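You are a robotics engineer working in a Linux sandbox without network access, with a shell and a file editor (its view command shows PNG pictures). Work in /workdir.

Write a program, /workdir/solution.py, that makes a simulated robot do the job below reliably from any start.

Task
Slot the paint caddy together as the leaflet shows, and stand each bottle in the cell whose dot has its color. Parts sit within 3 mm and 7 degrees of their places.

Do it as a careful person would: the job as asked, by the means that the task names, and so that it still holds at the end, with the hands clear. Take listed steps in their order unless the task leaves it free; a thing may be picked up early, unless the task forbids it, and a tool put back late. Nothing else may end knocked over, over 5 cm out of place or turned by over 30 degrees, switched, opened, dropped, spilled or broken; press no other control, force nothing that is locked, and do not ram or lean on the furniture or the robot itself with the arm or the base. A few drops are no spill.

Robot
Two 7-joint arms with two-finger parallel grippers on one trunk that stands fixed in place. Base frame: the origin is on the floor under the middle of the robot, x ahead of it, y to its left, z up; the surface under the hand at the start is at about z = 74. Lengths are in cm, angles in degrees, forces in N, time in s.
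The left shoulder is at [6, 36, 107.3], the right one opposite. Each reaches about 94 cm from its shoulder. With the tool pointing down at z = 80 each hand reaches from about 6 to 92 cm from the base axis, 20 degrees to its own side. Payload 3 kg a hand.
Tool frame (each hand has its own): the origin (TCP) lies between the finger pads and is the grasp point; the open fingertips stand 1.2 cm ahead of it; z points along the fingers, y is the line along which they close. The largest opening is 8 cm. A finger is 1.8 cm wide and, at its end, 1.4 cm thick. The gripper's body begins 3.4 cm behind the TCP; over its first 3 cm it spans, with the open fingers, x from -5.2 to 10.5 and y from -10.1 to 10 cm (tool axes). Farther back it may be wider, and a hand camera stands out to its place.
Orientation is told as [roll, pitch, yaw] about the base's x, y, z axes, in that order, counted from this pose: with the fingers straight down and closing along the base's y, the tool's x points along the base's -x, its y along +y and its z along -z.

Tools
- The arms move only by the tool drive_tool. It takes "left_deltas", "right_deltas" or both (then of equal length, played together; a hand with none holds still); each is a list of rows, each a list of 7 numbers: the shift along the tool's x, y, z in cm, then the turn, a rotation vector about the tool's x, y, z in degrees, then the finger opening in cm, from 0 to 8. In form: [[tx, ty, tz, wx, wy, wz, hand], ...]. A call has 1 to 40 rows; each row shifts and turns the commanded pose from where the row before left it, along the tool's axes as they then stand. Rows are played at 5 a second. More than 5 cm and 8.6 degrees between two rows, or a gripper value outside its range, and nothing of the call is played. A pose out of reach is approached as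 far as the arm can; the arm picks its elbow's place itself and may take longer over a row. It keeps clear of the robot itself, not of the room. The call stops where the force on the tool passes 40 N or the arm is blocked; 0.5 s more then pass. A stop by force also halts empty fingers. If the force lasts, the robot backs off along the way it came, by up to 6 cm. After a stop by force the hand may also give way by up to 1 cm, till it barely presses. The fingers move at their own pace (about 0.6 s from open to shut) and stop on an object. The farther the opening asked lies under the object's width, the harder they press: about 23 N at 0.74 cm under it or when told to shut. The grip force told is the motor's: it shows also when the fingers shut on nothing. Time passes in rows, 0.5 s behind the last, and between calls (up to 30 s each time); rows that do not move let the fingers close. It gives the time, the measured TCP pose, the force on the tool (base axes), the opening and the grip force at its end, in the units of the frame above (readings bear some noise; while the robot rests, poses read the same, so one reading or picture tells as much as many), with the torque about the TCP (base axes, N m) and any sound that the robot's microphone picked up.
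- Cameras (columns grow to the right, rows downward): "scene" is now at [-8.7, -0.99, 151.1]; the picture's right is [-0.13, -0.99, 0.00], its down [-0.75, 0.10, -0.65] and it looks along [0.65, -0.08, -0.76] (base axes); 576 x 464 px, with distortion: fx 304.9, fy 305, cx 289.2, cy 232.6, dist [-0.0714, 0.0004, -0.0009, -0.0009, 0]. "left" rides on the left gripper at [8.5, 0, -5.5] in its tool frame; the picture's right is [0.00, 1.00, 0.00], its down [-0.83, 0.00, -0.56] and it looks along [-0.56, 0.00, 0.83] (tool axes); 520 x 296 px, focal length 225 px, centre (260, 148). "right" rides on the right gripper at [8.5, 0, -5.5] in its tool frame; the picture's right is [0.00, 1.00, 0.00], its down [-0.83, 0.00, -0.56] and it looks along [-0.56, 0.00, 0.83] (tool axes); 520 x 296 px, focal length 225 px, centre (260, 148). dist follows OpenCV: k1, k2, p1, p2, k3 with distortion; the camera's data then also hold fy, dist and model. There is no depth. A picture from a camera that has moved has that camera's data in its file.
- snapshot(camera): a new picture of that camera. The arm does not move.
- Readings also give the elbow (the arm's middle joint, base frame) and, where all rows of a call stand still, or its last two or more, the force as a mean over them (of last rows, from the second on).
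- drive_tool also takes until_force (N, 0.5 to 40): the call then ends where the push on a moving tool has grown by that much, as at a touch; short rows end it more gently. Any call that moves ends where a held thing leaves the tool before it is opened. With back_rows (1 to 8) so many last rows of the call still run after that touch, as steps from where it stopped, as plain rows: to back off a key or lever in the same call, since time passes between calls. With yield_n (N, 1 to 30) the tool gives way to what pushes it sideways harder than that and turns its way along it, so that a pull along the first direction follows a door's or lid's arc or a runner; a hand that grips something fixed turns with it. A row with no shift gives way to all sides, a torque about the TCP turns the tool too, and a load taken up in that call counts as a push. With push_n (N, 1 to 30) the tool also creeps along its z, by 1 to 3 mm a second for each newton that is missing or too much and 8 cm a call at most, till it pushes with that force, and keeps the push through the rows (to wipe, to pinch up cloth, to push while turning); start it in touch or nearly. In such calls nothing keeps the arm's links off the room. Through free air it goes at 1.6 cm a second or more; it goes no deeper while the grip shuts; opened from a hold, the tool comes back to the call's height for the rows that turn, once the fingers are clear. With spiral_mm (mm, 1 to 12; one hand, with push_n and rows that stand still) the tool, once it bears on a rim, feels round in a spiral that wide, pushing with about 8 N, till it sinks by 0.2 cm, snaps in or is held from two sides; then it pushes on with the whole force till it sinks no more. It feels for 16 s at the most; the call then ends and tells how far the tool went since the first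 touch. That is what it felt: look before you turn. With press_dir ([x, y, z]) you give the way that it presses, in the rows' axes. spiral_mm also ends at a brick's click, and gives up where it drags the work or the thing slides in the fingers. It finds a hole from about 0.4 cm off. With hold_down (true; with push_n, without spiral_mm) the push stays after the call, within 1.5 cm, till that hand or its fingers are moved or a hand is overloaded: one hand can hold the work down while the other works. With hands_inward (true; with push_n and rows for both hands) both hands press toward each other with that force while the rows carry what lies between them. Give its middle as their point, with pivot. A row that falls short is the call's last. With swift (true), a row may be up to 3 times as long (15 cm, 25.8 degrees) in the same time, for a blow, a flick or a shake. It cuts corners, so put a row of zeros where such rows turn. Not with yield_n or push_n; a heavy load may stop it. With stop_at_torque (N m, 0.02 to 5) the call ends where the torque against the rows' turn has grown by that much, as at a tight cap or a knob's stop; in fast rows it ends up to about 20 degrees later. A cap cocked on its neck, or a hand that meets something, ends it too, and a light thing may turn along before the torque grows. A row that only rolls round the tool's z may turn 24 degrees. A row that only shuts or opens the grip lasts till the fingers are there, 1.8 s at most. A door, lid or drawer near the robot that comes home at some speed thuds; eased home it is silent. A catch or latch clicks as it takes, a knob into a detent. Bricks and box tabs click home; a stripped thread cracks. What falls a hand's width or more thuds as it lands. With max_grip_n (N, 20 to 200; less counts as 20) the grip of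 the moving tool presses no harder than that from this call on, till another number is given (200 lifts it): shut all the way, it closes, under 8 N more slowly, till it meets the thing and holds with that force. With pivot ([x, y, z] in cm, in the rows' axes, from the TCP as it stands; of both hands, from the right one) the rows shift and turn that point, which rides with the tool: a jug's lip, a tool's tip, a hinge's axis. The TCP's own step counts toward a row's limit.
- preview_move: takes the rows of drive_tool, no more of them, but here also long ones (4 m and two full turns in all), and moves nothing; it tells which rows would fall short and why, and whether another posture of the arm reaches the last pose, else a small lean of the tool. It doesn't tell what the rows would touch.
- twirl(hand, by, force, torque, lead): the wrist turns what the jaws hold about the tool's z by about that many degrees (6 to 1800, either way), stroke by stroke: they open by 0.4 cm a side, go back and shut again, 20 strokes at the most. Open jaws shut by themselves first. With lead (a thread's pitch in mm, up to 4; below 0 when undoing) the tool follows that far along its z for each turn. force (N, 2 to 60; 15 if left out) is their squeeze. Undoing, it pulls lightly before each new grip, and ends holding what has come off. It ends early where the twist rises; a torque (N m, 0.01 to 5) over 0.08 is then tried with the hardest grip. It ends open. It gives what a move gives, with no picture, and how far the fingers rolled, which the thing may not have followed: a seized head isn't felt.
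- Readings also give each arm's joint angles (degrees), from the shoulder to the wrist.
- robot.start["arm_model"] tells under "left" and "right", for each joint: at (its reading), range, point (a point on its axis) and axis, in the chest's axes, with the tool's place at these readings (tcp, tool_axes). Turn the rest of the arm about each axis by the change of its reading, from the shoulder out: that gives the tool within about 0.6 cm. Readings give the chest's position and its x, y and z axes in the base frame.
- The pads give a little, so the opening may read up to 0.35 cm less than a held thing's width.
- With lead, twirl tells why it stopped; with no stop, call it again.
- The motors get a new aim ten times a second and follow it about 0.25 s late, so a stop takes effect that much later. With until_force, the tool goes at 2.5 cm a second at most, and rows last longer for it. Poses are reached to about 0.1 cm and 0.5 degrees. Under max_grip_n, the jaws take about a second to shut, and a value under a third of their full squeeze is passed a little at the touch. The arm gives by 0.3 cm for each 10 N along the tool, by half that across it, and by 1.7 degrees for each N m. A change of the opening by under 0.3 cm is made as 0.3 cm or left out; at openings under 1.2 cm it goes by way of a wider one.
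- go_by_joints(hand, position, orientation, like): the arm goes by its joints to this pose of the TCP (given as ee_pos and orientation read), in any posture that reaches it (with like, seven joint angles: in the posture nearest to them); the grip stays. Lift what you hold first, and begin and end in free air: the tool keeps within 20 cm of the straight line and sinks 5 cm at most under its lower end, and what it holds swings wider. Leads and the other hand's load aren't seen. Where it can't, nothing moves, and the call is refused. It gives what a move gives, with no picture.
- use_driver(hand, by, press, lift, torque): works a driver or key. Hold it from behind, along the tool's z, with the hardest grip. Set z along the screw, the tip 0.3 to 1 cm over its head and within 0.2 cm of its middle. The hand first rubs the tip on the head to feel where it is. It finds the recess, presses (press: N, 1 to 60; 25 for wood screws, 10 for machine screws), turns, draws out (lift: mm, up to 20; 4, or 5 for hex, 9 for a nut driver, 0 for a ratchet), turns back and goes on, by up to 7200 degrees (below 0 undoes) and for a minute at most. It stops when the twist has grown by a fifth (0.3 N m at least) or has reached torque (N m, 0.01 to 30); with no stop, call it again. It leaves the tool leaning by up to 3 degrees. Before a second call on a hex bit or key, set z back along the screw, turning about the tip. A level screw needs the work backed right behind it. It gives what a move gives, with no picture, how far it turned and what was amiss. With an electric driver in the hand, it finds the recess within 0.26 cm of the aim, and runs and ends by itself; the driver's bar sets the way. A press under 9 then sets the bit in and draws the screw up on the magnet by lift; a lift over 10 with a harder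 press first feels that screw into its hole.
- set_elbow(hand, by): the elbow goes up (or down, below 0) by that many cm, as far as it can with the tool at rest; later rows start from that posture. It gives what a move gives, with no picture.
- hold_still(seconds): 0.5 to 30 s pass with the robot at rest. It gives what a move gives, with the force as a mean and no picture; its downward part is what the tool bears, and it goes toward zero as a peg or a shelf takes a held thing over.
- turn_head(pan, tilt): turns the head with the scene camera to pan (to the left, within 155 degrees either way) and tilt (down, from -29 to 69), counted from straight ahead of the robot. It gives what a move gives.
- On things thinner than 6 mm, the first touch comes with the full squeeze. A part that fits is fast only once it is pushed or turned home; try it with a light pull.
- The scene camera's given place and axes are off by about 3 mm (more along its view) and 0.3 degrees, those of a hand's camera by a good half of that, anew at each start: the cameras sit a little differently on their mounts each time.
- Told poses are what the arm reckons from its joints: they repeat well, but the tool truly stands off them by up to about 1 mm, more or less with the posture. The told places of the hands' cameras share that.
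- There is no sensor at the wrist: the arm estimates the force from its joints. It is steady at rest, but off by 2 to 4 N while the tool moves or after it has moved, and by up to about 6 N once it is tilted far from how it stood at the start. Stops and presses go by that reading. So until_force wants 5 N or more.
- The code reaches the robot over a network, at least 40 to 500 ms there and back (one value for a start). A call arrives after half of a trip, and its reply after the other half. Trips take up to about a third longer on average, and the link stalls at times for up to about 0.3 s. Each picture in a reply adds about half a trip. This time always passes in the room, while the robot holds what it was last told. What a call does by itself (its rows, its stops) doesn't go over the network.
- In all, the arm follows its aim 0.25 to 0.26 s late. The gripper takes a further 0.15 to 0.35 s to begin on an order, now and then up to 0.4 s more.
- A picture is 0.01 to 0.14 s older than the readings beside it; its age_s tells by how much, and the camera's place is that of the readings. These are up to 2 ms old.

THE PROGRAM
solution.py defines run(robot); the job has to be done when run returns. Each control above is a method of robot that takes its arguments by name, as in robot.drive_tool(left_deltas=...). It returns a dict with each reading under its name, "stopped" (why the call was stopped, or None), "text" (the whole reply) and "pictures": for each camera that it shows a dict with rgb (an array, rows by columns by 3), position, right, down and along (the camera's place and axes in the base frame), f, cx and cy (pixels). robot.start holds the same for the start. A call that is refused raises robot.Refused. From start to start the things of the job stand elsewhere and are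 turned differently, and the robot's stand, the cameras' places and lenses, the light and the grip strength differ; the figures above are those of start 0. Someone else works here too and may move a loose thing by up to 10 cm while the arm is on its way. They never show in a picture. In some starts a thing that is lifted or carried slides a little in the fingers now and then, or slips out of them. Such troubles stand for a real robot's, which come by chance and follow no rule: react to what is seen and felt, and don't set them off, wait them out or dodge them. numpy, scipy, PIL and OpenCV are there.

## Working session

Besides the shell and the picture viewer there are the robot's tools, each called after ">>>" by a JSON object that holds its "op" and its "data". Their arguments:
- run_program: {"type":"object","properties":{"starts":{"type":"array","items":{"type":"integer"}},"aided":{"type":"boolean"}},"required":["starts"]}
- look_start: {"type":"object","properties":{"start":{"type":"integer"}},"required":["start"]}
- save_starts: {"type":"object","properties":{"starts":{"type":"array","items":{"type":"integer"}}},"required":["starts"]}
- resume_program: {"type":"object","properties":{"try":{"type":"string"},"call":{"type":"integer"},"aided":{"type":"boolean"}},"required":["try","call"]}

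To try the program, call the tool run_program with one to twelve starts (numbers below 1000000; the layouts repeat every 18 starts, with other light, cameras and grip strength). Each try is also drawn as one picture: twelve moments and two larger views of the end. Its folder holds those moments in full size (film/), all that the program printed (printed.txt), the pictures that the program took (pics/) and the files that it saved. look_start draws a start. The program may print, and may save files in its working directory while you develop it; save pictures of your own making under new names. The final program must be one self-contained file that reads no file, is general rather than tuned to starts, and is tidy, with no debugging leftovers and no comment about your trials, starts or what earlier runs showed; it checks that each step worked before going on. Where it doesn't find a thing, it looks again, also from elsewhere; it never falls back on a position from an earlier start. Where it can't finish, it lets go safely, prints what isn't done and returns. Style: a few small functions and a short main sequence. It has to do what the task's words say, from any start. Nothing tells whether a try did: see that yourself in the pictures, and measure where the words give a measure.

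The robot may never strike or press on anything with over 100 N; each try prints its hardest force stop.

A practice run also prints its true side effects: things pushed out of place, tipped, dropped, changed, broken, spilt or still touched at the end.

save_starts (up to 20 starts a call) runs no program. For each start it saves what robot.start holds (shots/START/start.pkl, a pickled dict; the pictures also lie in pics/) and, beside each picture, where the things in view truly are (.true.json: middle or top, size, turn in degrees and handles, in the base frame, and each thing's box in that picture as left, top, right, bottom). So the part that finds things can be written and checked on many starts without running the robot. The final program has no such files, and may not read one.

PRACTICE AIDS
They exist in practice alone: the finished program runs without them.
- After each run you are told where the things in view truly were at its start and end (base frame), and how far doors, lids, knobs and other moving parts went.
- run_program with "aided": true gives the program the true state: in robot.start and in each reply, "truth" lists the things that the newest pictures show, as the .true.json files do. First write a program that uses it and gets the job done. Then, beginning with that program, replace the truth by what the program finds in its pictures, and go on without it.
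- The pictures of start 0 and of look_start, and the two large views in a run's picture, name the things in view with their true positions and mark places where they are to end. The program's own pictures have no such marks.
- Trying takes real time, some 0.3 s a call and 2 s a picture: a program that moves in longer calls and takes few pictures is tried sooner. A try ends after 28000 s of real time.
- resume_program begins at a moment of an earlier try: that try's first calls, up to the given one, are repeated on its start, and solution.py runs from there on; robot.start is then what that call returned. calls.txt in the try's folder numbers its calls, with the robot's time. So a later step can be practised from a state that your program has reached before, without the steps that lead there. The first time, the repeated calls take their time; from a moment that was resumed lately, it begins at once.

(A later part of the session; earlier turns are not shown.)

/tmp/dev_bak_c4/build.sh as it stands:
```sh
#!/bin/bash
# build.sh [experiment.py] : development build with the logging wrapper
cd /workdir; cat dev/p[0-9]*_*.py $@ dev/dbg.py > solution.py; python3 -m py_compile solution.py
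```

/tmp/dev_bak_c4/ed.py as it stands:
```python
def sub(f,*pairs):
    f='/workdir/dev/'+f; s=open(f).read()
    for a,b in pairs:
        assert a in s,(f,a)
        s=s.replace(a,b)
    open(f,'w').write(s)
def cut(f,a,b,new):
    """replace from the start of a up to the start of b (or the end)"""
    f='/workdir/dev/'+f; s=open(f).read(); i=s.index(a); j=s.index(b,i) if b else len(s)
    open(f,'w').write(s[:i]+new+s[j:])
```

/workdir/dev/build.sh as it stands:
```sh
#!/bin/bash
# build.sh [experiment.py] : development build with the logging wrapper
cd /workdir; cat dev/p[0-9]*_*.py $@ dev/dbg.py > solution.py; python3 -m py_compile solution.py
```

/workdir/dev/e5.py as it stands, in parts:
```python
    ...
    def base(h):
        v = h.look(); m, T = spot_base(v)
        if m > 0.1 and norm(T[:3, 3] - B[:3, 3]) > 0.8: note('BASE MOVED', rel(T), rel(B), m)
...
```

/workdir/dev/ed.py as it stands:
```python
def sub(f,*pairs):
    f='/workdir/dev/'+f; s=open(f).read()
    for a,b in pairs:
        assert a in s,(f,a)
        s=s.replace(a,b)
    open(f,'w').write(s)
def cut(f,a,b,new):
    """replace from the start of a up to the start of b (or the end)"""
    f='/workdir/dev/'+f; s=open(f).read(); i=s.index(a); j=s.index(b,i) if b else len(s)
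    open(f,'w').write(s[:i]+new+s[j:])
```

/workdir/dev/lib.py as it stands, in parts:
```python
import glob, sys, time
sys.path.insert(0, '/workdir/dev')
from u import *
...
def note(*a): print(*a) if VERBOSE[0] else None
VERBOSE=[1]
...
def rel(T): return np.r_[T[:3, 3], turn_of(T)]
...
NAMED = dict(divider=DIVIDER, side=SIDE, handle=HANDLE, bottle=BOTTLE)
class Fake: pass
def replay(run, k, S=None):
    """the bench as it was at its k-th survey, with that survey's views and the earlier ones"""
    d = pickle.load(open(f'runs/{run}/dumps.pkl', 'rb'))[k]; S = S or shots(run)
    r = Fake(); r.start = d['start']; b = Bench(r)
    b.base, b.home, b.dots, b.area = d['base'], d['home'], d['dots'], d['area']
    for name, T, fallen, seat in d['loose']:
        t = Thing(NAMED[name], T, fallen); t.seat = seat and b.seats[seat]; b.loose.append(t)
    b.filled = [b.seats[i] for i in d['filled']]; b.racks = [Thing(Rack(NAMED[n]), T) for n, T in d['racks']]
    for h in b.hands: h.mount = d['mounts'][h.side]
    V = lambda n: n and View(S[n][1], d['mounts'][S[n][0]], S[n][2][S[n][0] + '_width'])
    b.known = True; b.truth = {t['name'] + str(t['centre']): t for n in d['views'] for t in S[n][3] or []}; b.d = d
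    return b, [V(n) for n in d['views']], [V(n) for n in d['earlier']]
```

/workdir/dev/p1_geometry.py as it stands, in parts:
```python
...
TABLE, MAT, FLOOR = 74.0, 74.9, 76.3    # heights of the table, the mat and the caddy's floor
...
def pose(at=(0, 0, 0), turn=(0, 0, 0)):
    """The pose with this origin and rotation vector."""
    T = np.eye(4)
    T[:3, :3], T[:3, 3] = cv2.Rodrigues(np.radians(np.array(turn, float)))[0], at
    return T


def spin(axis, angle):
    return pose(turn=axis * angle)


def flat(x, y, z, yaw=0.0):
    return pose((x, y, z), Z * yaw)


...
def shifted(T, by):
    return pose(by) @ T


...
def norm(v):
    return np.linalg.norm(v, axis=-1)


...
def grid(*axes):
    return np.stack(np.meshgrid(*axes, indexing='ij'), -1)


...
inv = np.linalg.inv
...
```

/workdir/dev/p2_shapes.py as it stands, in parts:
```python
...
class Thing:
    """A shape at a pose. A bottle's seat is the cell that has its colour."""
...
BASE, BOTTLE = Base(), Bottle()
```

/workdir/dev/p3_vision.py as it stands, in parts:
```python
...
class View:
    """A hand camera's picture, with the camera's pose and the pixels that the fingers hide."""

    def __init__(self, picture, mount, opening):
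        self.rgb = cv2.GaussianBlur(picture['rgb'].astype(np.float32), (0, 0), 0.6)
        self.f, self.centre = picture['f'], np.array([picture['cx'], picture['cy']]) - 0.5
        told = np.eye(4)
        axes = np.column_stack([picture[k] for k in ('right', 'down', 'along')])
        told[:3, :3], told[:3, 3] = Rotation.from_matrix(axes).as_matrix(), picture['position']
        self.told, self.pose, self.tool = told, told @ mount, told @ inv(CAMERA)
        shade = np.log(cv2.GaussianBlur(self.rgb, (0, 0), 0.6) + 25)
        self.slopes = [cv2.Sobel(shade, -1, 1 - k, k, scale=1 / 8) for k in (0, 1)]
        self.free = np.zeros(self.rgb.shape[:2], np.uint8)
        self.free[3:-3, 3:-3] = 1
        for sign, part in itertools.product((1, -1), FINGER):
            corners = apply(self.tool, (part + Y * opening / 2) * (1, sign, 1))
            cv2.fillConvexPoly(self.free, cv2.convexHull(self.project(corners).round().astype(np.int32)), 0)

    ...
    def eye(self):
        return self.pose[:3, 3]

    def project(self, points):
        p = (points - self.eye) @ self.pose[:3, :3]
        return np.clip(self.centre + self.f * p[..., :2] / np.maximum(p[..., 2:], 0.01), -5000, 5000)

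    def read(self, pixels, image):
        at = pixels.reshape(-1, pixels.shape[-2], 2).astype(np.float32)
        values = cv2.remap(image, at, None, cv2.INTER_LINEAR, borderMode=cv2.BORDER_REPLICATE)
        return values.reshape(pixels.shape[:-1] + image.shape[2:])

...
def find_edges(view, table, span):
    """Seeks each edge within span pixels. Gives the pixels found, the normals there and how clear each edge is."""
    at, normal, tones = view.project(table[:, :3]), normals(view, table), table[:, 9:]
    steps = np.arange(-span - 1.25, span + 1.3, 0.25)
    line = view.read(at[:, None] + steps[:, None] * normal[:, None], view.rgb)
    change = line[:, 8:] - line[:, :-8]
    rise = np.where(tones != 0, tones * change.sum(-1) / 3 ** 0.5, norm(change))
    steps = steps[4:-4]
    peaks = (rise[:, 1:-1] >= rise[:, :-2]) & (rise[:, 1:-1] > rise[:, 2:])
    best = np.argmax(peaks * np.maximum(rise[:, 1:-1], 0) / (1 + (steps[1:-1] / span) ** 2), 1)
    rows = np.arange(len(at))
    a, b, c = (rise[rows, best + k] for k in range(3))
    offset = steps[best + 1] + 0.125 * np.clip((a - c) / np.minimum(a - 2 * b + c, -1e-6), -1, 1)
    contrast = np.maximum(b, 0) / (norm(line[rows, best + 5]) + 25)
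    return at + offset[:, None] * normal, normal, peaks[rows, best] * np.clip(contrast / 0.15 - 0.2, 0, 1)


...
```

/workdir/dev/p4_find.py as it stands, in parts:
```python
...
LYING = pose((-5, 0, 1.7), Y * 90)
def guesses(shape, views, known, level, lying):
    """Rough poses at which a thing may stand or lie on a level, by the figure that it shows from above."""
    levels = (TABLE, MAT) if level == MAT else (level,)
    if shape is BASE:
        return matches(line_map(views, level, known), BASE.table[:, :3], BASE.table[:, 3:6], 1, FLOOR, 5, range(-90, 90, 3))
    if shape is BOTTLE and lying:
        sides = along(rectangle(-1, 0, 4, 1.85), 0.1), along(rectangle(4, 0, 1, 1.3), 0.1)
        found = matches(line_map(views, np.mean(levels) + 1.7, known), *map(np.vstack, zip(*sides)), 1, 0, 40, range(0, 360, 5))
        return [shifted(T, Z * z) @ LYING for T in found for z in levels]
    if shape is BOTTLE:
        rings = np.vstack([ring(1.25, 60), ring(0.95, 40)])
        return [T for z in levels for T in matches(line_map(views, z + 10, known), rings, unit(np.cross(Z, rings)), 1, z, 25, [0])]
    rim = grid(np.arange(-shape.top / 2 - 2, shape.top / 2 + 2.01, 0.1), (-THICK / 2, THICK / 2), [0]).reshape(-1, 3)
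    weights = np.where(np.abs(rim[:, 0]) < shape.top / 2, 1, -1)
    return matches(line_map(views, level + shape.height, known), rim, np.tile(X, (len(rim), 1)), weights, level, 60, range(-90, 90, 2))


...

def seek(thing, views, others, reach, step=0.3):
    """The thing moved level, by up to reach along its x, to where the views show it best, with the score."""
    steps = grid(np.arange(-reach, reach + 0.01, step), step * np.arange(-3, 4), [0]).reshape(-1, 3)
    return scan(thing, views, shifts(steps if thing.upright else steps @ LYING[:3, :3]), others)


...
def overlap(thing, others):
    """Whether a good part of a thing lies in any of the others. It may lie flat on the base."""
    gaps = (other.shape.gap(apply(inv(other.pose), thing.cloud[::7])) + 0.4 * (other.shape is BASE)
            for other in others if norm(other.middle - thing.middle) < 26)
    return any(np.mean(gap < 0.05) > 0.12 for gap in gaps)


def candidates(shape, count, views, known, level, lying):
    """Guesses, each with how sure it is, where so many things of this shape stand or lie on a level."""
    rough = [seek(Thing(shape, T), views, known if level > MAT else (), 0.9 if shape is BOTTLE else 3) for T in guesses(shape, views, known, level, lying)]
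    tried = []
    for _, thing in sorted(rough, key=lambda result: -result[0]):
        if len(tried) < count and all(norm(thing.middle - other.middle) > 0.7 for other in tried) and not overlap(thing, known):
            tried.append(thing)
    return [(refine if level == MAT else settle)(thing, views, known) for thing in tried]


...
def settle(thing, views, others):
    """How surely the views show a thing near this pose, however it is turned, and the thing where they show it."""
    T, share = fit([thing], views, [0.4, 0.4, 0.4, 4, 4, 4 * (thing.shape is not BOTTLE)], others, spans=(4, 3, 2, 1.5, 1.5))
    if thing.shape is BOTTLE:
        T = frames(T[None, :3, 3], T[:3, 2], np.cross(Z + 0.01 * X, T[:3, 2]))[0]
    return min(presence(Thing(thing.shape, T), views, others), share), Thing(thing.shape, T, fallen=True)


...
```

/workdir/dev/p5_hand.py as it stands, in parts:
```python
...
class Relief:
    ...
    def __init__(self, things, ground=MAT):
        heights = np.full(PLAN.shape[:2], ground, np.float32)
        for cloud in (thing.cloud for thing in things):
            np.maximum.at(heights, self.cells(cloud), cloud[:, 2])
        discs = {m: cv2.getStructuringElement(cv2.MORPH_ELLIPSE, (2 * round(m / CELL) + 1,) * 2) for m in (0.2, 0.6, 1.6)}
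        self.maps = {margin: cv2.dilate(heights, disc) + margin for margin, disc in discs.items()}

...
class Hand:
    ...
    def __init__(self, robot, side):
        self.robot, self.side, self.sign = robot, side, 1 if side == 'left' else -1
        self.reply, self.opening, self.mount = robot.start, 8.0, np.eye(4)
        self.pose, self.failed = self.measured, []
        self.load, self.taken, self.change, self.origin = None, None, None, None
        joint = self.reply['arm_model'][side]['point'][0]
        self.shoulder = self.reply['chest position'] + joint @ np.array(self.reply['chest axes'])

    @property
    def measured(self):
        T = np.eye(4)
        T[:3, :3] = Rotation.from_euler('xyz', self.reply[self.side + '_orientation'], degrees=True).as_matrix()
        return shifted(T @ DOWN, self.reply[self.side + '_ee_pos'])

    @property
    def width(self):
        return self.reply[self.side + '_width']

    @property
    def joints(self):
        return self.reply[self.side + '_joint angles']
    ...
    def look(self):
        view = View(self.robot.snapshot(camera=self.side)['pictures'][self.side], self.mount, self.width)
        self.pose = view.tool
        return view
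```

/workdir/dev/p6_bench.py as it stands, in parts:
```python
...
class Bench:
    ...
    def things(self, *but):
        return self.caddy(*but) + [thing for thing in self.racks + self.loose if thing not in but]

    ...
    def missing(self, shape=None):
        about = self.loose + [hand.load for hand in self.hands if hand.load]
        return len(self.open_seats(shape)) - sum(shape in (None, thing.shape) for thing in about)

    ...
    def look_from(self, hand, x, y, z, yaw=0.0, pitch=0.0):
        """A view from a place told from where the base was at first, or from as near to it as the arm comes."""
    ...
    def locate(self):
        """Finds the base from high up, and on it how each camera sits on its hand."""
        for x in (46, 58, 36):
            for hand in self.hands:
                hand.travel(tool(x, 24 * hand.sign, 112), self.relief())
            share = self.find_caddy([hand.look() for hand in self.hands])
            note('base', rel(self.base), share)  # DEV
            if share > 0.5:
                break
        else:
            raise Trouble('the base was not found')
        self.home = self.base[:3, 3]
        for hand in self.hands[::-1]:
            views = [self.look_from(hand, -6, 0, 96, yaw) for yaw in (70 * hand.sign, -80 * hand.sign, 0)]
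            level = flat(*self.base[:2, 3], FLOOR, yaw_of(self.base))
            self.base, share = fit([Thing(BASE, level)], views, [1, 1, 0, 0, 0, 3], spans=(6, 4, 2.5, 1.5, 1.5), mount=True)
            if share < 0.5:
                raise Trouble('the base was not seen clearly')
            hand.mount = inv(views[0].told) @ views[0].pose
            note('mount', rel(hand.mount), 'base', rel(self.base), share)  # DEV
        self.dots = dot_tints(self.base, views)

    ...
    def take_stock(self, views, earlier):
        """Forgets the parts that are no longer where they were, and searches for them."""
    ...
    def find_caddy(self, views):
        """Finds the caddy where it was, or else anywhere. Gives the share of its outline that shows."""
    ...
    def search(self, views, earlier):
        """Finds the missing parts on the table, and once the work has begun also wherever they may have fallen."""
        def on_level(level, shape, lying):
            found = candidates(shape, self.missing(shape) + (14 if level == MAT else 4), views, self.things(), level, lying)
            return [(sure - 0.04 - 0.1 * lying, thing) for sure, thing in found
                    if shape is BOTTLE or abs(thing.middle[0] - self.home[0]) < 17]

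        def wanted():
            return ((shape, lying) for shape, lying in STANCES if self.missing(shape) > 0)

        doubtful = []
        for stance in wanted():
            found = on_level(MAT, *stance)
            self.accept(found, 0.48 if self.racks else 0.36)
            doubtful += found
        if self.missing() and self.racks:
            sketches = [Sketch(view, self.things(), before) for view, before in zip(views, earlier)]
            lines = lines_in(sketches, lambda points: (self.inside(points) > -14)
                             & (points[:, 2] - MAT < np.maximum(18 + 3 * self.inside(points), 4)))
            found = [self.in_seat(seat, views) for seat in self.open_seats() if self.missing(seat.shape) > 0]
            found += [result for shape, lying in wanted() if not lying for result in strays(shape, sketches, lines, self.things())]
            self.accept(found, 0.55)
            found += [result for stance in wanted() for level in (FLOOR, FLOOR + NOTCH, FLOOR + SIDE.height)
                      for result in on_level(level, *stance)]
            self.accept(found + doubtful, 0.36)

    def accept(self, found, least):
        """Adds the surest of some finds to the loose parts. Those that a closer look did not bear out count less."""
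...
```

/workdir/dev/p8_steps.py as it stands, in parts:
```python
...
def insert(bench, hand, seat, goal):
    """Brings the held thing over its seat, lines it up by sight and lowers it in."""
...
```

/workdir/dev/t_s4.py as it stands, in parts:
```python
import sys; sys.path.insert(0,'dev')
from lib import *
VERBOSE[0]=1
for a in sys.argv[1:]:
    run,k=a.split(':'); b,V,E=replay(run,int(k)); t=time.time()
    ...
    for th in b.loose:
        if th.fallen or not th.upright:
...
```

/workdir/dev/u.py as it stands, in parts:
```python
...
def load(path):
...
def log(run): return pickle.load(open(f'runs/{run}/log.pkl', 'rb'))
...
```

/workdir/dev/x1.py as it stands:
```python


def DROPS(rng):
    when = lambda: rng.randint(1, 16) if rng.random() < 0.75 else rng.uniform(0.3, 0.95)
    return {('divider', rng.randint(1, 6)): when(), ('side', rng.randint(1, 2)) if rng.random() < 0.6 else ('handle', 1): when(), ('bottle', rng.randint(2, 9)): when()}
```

View /workdir/v/a.png

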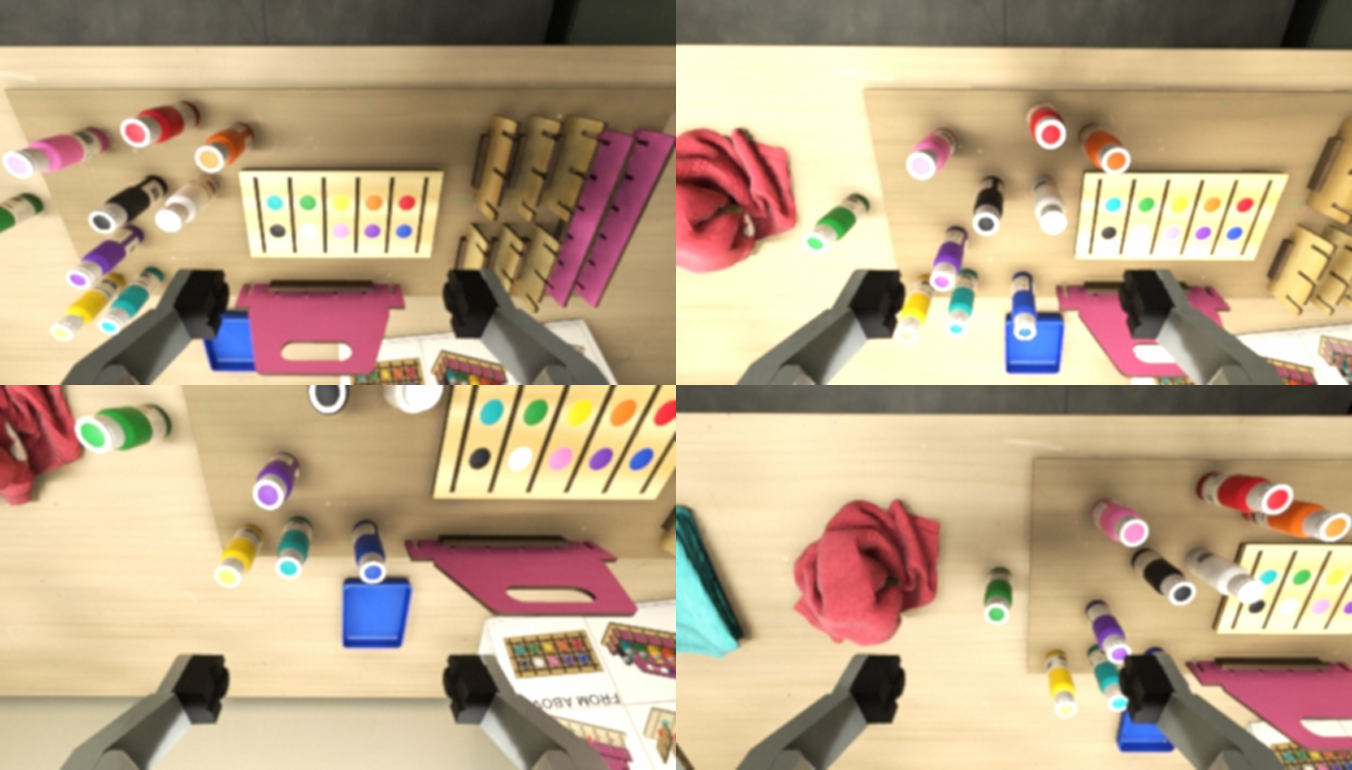

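```bash
cd /workdir; cat > dev/t_blur.py <<'E'
import sys,re; sys.path.insert(0,'dev')
from lib import *
VERBOSE[0]=0
def sigma(v):
    shade=np.log(cv2.GaussianBlur(v.rgb,(0,0),0.6)+25)
    def g(s): return np.percentile(np.sqrt((cv2.Sobel(s,-1,1,0)**2+cv2.Sobel(s,-1,0,1)**2).sum(-1))/8,99.5)
    a,b=g(shade),g(cv2.GaussianBlur(shade,(0,0),2))
    return a, a/b
for run in sys.argv[1:]:
    b,V,E=replay(run,0)
    S=np.array([sigma(v) for v in V])
    N=open(f'runs/{run}/notes.txt').read().split('\n')
    acc=lambda n:[float(x[1:]) for l in N if 'accept '+n in l for x in l.split() if x[0]=='*']
    seen=[float(re.search(r'\] (\d\.\d\d)',l.split('seen')[1]).group(1)) for l in N if '  seen' in l]
    print(run[4:],'L',S[:4].mean(0),'R',S[4:].mean(0),S[4:].std(0),'div %.2f'%np.median(acc('divider')[:6]),'bot %.2f min %.2f'%(np.median(acc('bottle')[:10]),min(acc('bottle')[:10])),'seen min %.2f'%min(seen),'mean',int(V[0].rgb.mean()),int(V[5].rgb.mean()))
E
python3 dev/t_blur.py $(ls runs | grep -E '^020|^018')
```

```text
start61 L [0.88 2.41] R [0.64 1.98] [0.03 0.1 ] div 0.51 bot 0.67 min 0.50 seen min 0.50 mean 132 91
start62 L [0.84 2.3 ] R [0.66 1.98] [0.04 0.08] div 0.47 bot 0.65 min 0.37 seen min 0.09 mean 144 126
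start66 L [0.74 2.12] R [0.77 2.19] [0.05 0.13] div 0.41 bot 0.69 min 0.65 seen min 0.49 mean 142 109
start68 L [0.74 2.09] R [0.76 2.17] [0.04 0.09] div 0.46 bot 0.70 min 0.62 seen min 0.47 mean 151 134
start69 L [0.77 2.15] R [0.84 2.35] [0.05 0.16] div 0.47 bot 0.69 min 0.61 seen min 0.48 mean 133 111
start70 L [0.73 2.05] R [0.79 2.25] [0.04 0.16] div 0.47 bot 0.69 min 0.55 seen min 0.39 mean 137 103
start75 L [0.77 2.18] R [0.63 1.88] [0.04 0.1 ] div 0.48 bot 0.62 min 0.44 seen min 0.50 mean 153 103
start78 L [0.72 2.06] R [0.75 2.16] [0.04 0.13] div 0.48 bot 0.68 min 0.65 seen min 0.51 mean 158 118
start79 L [0.6 1.9] R [0.68 2.07] [0.04 0.14] div 0.45 bot 0.67 min 0.61 seen min 0.48 mean 136 92
start80 L [0.76 2.17] R [0.72 2.11] [0.04 0.13] div 0.50 bot 0.67 min 0.50 seen min 0.22 mean 135 108
start84 L [0.77 2.13] R [0.74 2.16] [0.04 0.14] div 0.51 bot 0.70 min 0.59 seen min 0.46 mean 151 93
start85 L [0.76 2.12] R [0.68 2.01] [0.04 0.11] div 0.48 bot 0.64 min 0.50 seen min 0.45 mean 128 106
start86 L [0.74 2.08] R [0.73 2.11] [0.04 0.11] div 0.48 bot 0.67 min 0.49 seen min 0.46 mean 120 118
start87 L [0.83 2.28] R [0.57 1.77] [0.03 0.06] div 0.48 bot 0.60 min 0.45 seen min 0.49 mean 107 103
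start88 L [0.73 2.05] R [0.73 2.11] [0.04 0.14] div 0.45 bot 0.67 min 0.61 seen min 0.45 mean 131 98
start89 L [0.73 2.08] R [0.75 2.22] [0.05 0.13] div 0.51 bot 0.74 min 0.59 seen min 0.48 mean 139 87
start90 L [0.88 2.28] R [0.59 1.8 ] [0.03 0.08] div 0.48 bot 0.63 min 0.55 seen min 0.44 mean 128 93
start91 L [0.75 2.15] R [0.75 2.17] [0.04 0.13] div 0.49 bot 0.66 min 0.57 seen min 0.45 mean 128 103
start92 L [0.85 2.27] R [0.73 2.1 ] [0.05 0.11] div 0.43 bot 0.67 min 0.51 seen min 0.42 mean 134 114
start93 L [0.61 1.88] R [0.54 1.67] [0.03 0.07] div 0.45 bot 0.45 min 0.37 seen min 0.46 mean 143 138
start94 L [0.72 2.13] R [0.58 1.81] [0.03 0.07] div 0.43 bot 0.57 min 0.41 seen min 0.44 mean 145 95
start95 L [0.68 1.99] R [0.83 2.35] [0.04 0.15] div 0.50 bot 0.70 min 0.59 seen min 0.47 mean 127 89
```

```bash
cd /workdir; python3 - <<'E'
import sys; sys.path.insert(0,'dev')
from ed import *
sub('p3_vision.py',("""        self.slopes = [cv2.Sobel(shade, -1, 1 - k, k, scale=1 / 8) for k in (0, 1)]
""","""        self.slopes = [cv2.Sobel(shade, -1, 1 - k, k, scale=gain / 8) for k in (0, 1)]
"""),("def __init__(self, picture, mount, opening):","def __init__(self, picture, mount, gain, opening):"),
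("""        self.rgb = cv2.GaussianBlur(picture['rgb'].astype(np.float32), (0, 0), 0.6)
""","""        self.rgb, self.gain = cv2.GaussianBlur(picture['rgb'].astype(np.float32), (0, 0), 0.6), gain
"""),("contrast = np.maximum(b, 0) / (norm","contrast = view.gain * np.maximum(b, 0) / (norm"),
("""    def project(self, points):""","""    @property
    def sharpness(self):
        return np.percentile(norm(np.dstack(self.slopes)), 99.5) / self.gain

    def project(self, points):"""),
('''"""A hand camera's picture, with the camera's pose and the pixels that the fingers hide."""''','''"""A hand camera's picture, with the camera's pose and the pixels that the fingers hide.

    mount corrects the camera's seat on the hand, and gain makes up for a lens that blurs."""'''))
sub('p5_hand.py',("self.mount, self.width)","self.mount, self.gain, self.width)"),("self.reply, self.opening, self.mount = robot.start, 8.0, np.eye(4)","self.reply, self.opening, self.mount, self.gain = robot.start, 8.0, np.eye(4), 1.0"))
sub('lib.py',("View(S[n][1], d['mounts'][S[n][0]], S[n][2]","View(S[n][1], d['mounts'][S[n][0]], G[S[n][0]], S[n][2]"),
("    V = lambda n:","""    G = {}
    for side in ('left', 'right'):
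        ns = [n for n in sorted(S) if S[n][0] == side and n < pickle.load(open(f'runs/{run}/dumps.pkl', 'rb'))[0]['views'][0]][-3:]
        sh = np.mean([View(S[n][1], np.eye(4), 1, 8).sharpness for n in ns]); G[side] = GAIN(sh); b.__dict__.setdefault('sharp', []).append(sh)
    V = lambda n:"""),("class Fake: pass","class Fake: pass\nGAIN = lambda s: 1"))
E
python3 - <<'E'
import sys; sys.path.insert(0,'dev')
from lib import *
for run in sorted(r[5:] for r in glob.glob('runs/020*')):
    b,V,E=replay(run,0); print(run,np.round(b.sharp,2),np.mean([v.sharpness for v in V[:4]]).round(2),np.mean([v.sharpness for v in V[4:]]).round(2))
E
```

```text
020_start84 [0.79 0.83] 0.77 0.74
020_start85 [0.76 0.76] 0.76 0.68
020_start86 [0.75 0.83] 0.74 0.73
020_start87 [0.85 0.63] 0.83 0.57
020_start88 [0.75 0.83] 0.73 0.73
020_start89 [0.75 0.84] 0.73 0.75
020_start90 [0.9  0.67] 0.88 0.59
020_start91 [0.76 0.85] 0.75 0.75
020_start92 [0.85 0.81] 0.85 0.73
020_start93 [0.63 0.59] 0.61 0.54
020_start94 [0.74 0.64] 0.72 0.58
020_start95 [0.7  0.91] 0.68 0.83
```

```bash
cd /workdir; cat > dev/t_gain.py <<'E'
import sys; sys.path.insert(0,'dev')
from lib import *
import lib
VERBOSE[0]=0
lib.GAIN=lambda s: np.clip(0.85/s,1,2)**float(sys.argv[1])
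acc=[]
lib.note=lambda *a: acc.append(a) if a[0]=='accept' else None
_c=lib.candidates; allf=[]
def c2(*a):
    r=_c(*a); allf.append((a[0],a[5],r)); return r
lib.candidates=c2
for run in sys.argv[2:]:
    b,V,E=replay(run,0); t=time.time(); acc.clear(); allf.clear()
    b.take_stock(V,E); out=[]
    for shape,lying,r in allf:
        ok=[s for s,th in r if th in b.loose]; no=[s for s,th in r if th not in b.loose and not overlap(th,b.things())]
        out.append('%s%d>%.2f|%.2f'%(shape.name[0],len(ok),min(ok,default=0)-.04-.1*lying,max(no,default=0)-.04-.1*lying))
    print(run,'miss',b.missing(),' '.join(out),flush=True)
E
R="020_start93 020_start94 020_start87 020_start90 018_start62 018_start79 018_start75 020_start89"
(python3 dev/t_gain.py 0 $R > /tmp/a.txt 2>&1 &  python3 dev/t_gain.py 1.3 $R > /tmp/b.txt 2>&1; wait); paste -d'\n' /tmp/a.txt /tmp/b.txt | cut -c1-200
```

```text
020_start93 miss 2 h1>0.47|0.27 d6>0.40|0.24 s2>0.49|0.36 b8>0.42|0.36 b0>-0.14|0.21
020_start93 miss 1 h1>0.53|0.29 d6>0.46|0.26 s2>0.54|0.43 b9>0.44|0.35 b0>-0.14|0.27
020_start94 miss 0 h1>0.48|0.28 d6>0.41|0.27 s2>0.47|0.41 b9>0.41|0.21 b1>0.55|0.17
020_start94 miss 0 h1>0.50|0.29 d6>0.45|0.28 s2>0.50|0.43 b9>0.47|0.24 b1>0.56|0.19
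020_start87 miss 0 h1>0.48|0.16 d6>0.46|0.25 s2>0.51|0.37 b9>0.45|0.28 b1>0.58|0.27
020_start87 miss 0 h1>0.51|0.35 d6>0.48|0.23 s2>0.53|0.37 b9>0.49|0.31 b1>0.60|0.29
020_start90 miss 0 h1>0.50|0.11 d6>0.47|0.23 s2>0.53|0.38 b9>0.45|0.20 b1>0.57|0.21
020_start90 miss 0 h1>0.52|0.17 d6>0.48|0.24 s2>0.54|0.39 b9>0.49|0.21 b1>0.58|0.21
018_start62 miss 0 h1>0.50|0.31 d6>0.46|0.22 s2>0.51|0.39 b8>0.45|0.25 b2>0.38|0.14
018_start62 miss 0 h1>0.52|0.32 d6>0.47|0.23 s2>0.52|0.39 b8>0.47|0.27 b2>0.40|0.15
018_start79 miss 1 h1>0.44|0.28 d5>0.40|0.25 s2>0.49|0.37 b9>0.43|0.18 b1>0.51|0.15
018_start79 miss 1 h1>0.47|0.28 d5>0.43|0.28 s2>0.52|0.36 b9>0.46|0.20 b1>0.53|0.16
018_start75 miss 0 h1>0.52|0.31 d6>0.46|0.28 s2>0.52|0.40 b10>0.44|0.19
018_start75 miss 0 h1>0.54|0.34 d6>0.48|0.27 s2>0.53|0.43 b10>0.47|0.18
020_start89 miss 0 h1>0.53|0.18 d6>0.45|0.26 s2>0.52|0.35 b10>0.47|0.21
020_start89 miss 0 h1>0.53|0.18 d6>0.47|0.27 s2>0.53|0.35 b10>0.47|0.21
```

```bash
cd /workdir; python3 - <<'E'
import sys; sys.path.insert(0,'dev')
from ed import *
sub('p6_bench.py',("""            views = [self.look_from(hand, -6, 0, 96, yaw) for yaw in (70 * hand.sign, -80 * hand.sign, 0)]
""","""            views = [self.look_from(hand, -6, 0, 96, yaw) for yaw in (70 * hand.sign, -80 * hand.sign, 0)]
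            hand.gain = np.clip(0.85 / np.mean([view.sharpness for view in views]), 1, 1.6) ** 1.3
"""),("        doubtful = []\n","        doubtful, least = [], 0.39 - 0.003 * len(views)\n"),("0.48 if self.racks else 0.36)","0.48 if self.racks else least)"),("self.accept(found + doubtful, 0.36)","self.accept(found + doubtful, least)"),
("note('mount', rel(hand.mount),","note('mount', rel(hand.mount), hand.gain,"),
("Finds the base from high up, and on it how each camera sits on its hand.","Finds the base from high up, and on it how each camera sits on its hand and how sharp it is."))
sub('lib.py',("GAIN = lambda s: 1","GAIN = lambda s: np.clip(0.85 / s, 1, 1.6) ** 1.3"))
E
python3 dev/t_s4.py 018_start62:5 | cut -c1-200 | tail -12; python3 - <<'E'
import sys; sys.path.insert(0,'/workdir/dev')
from lib import *
for run,k in (('018_start62',5),('020_start93',-1),('020_start94',-1),('020_start94',2),('020_start88',-1)):
    b,V,E=replay(run,k); true=b.base.copy()
    for d in ((7,-5,10),(-3,3,-20)):
        b.base=true@flat(d[0],d[1],0,d[2]); b.find_caddy(V); print(run,len(b.filled),rel(inv(true)@b.base))
E
```

```text
seats 0.60 0.56 0.55 0.54 0.55 0.57 0.61 0.69 0.62 0.77 0.59 0.87
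paints [(1, 7, -33), (5, -3, -29), (8, 6, -40), (9, 14, -28), (7, -10, -47), (2, -16, -47)] [0.15 0.03 0.17 0.2  0.11 0.1 ]
018_start62:5 32.4s missing 0
bottle [-10.41 -47.5   -0.35] [-0.04 -1.    0.  ] [ 1.   -0.04 -0.  ]
   right 14.3 [ -1.2   0.    4.2 127.3   0.  127.3] 3.4 0.8 from [-0.  0.  0. 88.] to [ 0.  0. -0.  0.] 0.9s
   the bottle does not lie flat 0.0s
bottle [-16.45 -46.95  -0.48] [ 0.01 -1.   -0.  ] [ 1.    0.01 -0.  ]
   right 13.3 [ -0.4   0.    1.8 127.3   0.  127.3] 3.4 0.0 from [ 0.  0. -0. 90.] to [  0.   0.  -0. -30.] 0.8s
   the bottle does not lie flat 0.0s
bottle [12.3  -4.42  2.14] [ 0.41 -0.26 -0.87] [ 0.53  0.85 -0.01]
   right 12.7 [ -0.3   0.    4.1 113.3   0.  139.9] 3.4 0.0 from [ 43.  28.  -0. 135.] to [ 0. 12. -0.  0.] 0.6s
   the bottle does not lie flat 0.0s
find_caddy [59.43 -5.16 76.38] 0.15 0.11 0.10 0.63 0.12 0.11 0.63 0.24 0.21 0.41 0.41
018_start62 12 [ 0.05 -0.04  0.01  0.25 -0.07 -0.6 ]
find_caddy [59.43 -5.16 76.38] 0.17 0.11 0.10 0.63 0.12 0.11 0.63 0.24 0.21 0.41 0.41
018_start62 12 [ 0.05 -0.04  0.01  0.25 -0.07 -0.6 ]
find_caddy [ 69.45 -10.    76.3 ] 0.15 0.11 0.14 0.11 0.11 0.12 0.58 0.43 0.24 0.43 0.16
020_start93 19 [-0.03 -0.02 -0.05  0.17  0.05  0.07]
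find_caddy [ 69.45 -10.    76.3 ] 0.21 0.11 0.14 0.11 0.11 0.12 0.58 0.43 0.24 0.43 0.16
020_start93 19 [-0.03 -0.02 -0.05  0.17  0.05  0.07]
find_caddy [69.13 -0.03 76.46] 0.17 0.12 0.11 0.14 0.58 0.11 0.10 0.11 0.30 0.09 0.12
020_start94 19 [-0.03 -0.01  0.18  0.14 -0.08  0.09]
find_caddy [69.13 -0.03 76.46] 0.21 0.12 0.11 0.14 0.58 0.11 0.10 0.11 0.30 0.09 0.12
020_start94 19 [-0.03 -0.01  0.18  0.14 -0.08  0.09]
find_caddy [69.19 -0.05 76.49] 0.12 0.67 0.51 0.55 0.38 0.28 0.55 0.67 0.28 0.13 0.33
020_start94 4 [-0.07  0.13  0.17  0.05 -0.01  0.02]
find_caddy [69.19 -0.05 76.49] 0.13 0.67 0.51 0.55 0.38 0.28 0.55 0.67 0.28 0.13 0.33
020_start94 4 [-0.07  0.13  0.17  0.05 -0.01  0.02]
find_caddy [54.48 -4.94 76.27] 0.16 0.58 0.13 0.11 0.13 0.15 0.58 0.21 0.43 0.18 0.19
020_start88 19 [ 0.08  0.12 -0.06  0.1  -0.12 -0.08]
find_caddy [54.48 -4.94 76.27] 0.18 0.58 0.13 0.11 0.13 0.15 0.58 0.21 0.43 0.18 0.19
020_start88 19 [ 0.08  0.12 -0.06  0.1  -0.12 -0.08]
```

```bash
cd /workdir; python3 dev/t_s4.py 018_start62:5 | cut -c1-200 | head -14
```

```text
find_caddy [59.42 -5.19 76.38] 0.63
loose b0.72 b0.72 b0.76 b0.73 b0.66 b0.60
accept bottle 0.29 0.29 0.26
accept bottle 0.24 0.22 0.20
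accept bottle 0.43 0.39 0.32
  found bottle 0.43 [12.44 -4.26  2.13] [ 0.41 -0.26 -0.87] [ 0.53  0.85 -0.01] 
accept bottle *0.43 0.39 0.33 0.33
find_caddy [59.42 -5.19 76.38] 0.63
  caddy [ 0.01  0.02  0.08  0.01 -0.03  0.05] 0.63 n 12839
seats 0.60 0.56 0.55 0.54 0.55 0.57 0.61 0.69 0.62 0.77 0.59 0.87
paints [(1, 7, -33), (5, -3, -29), (8, 6, -40), (9, 14, -28), (7, -10, -47), (2, -16, -47)] [0.15 0.03 0.17 0.2  0.11 0.1 ]
018_start62:5 32.5s missing 0
bottle [-10.41 -47.5   -0.35] [-0.04 -1.    0.  ] [ 1.   -0.04 -0.  ]
   right 14.3 [ -1.2   0.    4.2 127.3   0.  127.3] 3.4 0.8 from [-0.  0.  0. 88.] to [ 0.  0. -0.  0.] 0.8s
```

```bash
cd /workdir; python3 - <<'E'
import sys; sys.path.insert(0,'/workdir/dev')
from lib import *
VERBOSE[0]=0
b,V,E=replay('018_start62',5); true=np.array([70.2,-9.9,78.5]); known=b.things()
G=guesses(BOTTLE,V,known,FLOOR,True)
rough=[seek(Thing(BOTTLE,T),V,known,0.9) for T in G]
order=np.argsort([-r[0] for r in rough])
for rank,i in enumerate(order):
    s,th=rough[i]
    if norm(th.middle-true)<3 or rank<7:
        print(rank,i,'%.2f'%s,th.middle-true,th.pose[:3,2],overlap(th,known),'settle %.2f'%settle(th,V,known)[0])
E
```

```text
0 0 0.52 [-21.6 -42.5  -0.5] [-0. -1.  0.] True settle 0.41
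1 16 0.48 [-1.6 -0.1 -0.5] [-0.98 -0.17  0.  ] False settle 0.50
2 17 0.45 [13.13 13.57 -0.5 ] [0.09 1.   0.  ] False settle 0.47
3 31 0.40 [-21.37 -50.8   -0.5 ] [-0.09  1.    0.  ] False settle 0.39
4 1 0.37 [-21.5  -40.73  -0.5 ] [0.09 1.   0.  ] True settle 0.33
5 15 0.37 [13.8  17.04 -0.5 ] [0.17 0.98 0.  ] False settle 0.41
6 10 0.35 [-21.87 -44.23  -0.5 ] [-0.09 -1.    0.  ] True settle 0.39
7 20 0.34 [-2.31 -0.34 -0.5 ] [0.98 0.17 0.  ] False settle 0.45
9 13 0.29 [-0.   0.1 -0.5] [-1.   -0.09  0.  ] False settle 0.37
```

```bash
cd /workdir; python3 - <<'E'
import sys; sys.path.insert(0,'dev')
from ed import *
sub('p4_find.py',("        return [shifted(T, Z * z) @ LYING for T in found for z in levels]\n",
"        return [shifted(T, Z * z) @ spin(Z, yaw) @ LYING for T in found for z in levels for yaw in (0, 180)]\n"),
('''def seek(thing, views, others, reach, step=0.3):
    """The thing moved level, by up to reach along its x, to where the views show it best, with the score."""
    steps = grid(np.arange(-reach, reach + 0.01, step), step * np.arange(-3, 4), [0]).reshape(-1, 3)
''','''def seek(thing, views, others, reach, step=0.3, rises=(0,)):
    """The thing moved, by up to reach along its length, to where the views show it best, with the score."""
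    steps = grid(np.arange(-reach, reach + 0.01, step), step * np.arange(-3, 4), rises).reshape(-1, 3)
'''),
("""    rough = [seek(Thing(shape, T), views, known if level > MAT else (), 0.9 if shape is BOTTLE else 3) for T in guesses(shape, views, known, level, lying)]
""","""    others, rises = ((), [0]) if level == MAT else (known, [0, 0.5, 1])
    reach = 3 if shape is not BOTTLE else 1.8 if lying else 0.9
    rough = [seek(Thing(shape, T), views, others, reach, rises=rises) for T in guesses(shape, views, known, level, lying)]
"""))
E
python3 dev/t_s4.py 018_start62:5 | cut -c1-200 | head -14 | grep -v -E "caddy|seats|paints";R="020_start92 020_start94 018_start62 020_start91"
python3 dev/t_gain.py 1.3 $R
```

```text
loose b0.72 b0.72 b0.76 b0.73 b0.66 b0.60
accept bottle 0.29 0.29 0.26
accept bottle 0.24 0.22 0.22
accept bottle 0.43 0.39 0.32
  found bottle 0.57 [10.72 -4.72  2.27] [0.98 0.14 0.1 ] [-0.14  0.99  0.  ] 
accept bottle *0.57 0.43 0.39 0.39
018_start62:5 37.9s missing 0
bottle [-10.42 -47.5   -0.35] [-0.04 -1.    0.  ] [ 1.   -0.04 -0.  ]
   right 14.3 [ -1.2   0.    4.2 127.3   0.  127.3] 3.4 0.8 from [-0.  0.  0. 88.] to [ 0.  0. -0.  0.] 0.8s
020_start92 miss 0 h1>0.51|0.22 d6>0.43|0.26 s2>0.50|0.32 b8>0.42|0.19 b2>0.52|0.26
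020_start94 miss 0 h1>0.50|0.29 d6>0.45|0.28 s2>0.50|0.43 b9>0.47|0.24 b1>0.56|0.39
018_start62 miss 0 h1>0.52|0.32 d6>0.47|0.23 s2>0.52|0.39 b8>0.47|0.27 b2>0.40|0.14
020_start91 miss 0 h1>0.53|0.28 d6>0.46|0.26 s2>0.50|0.44 b9>0.43|0.31 b1>0.58|0.23
```

```bash
cd /workdir; bash dev/build.sh dev/x1.py
```

```text
(no output)
```

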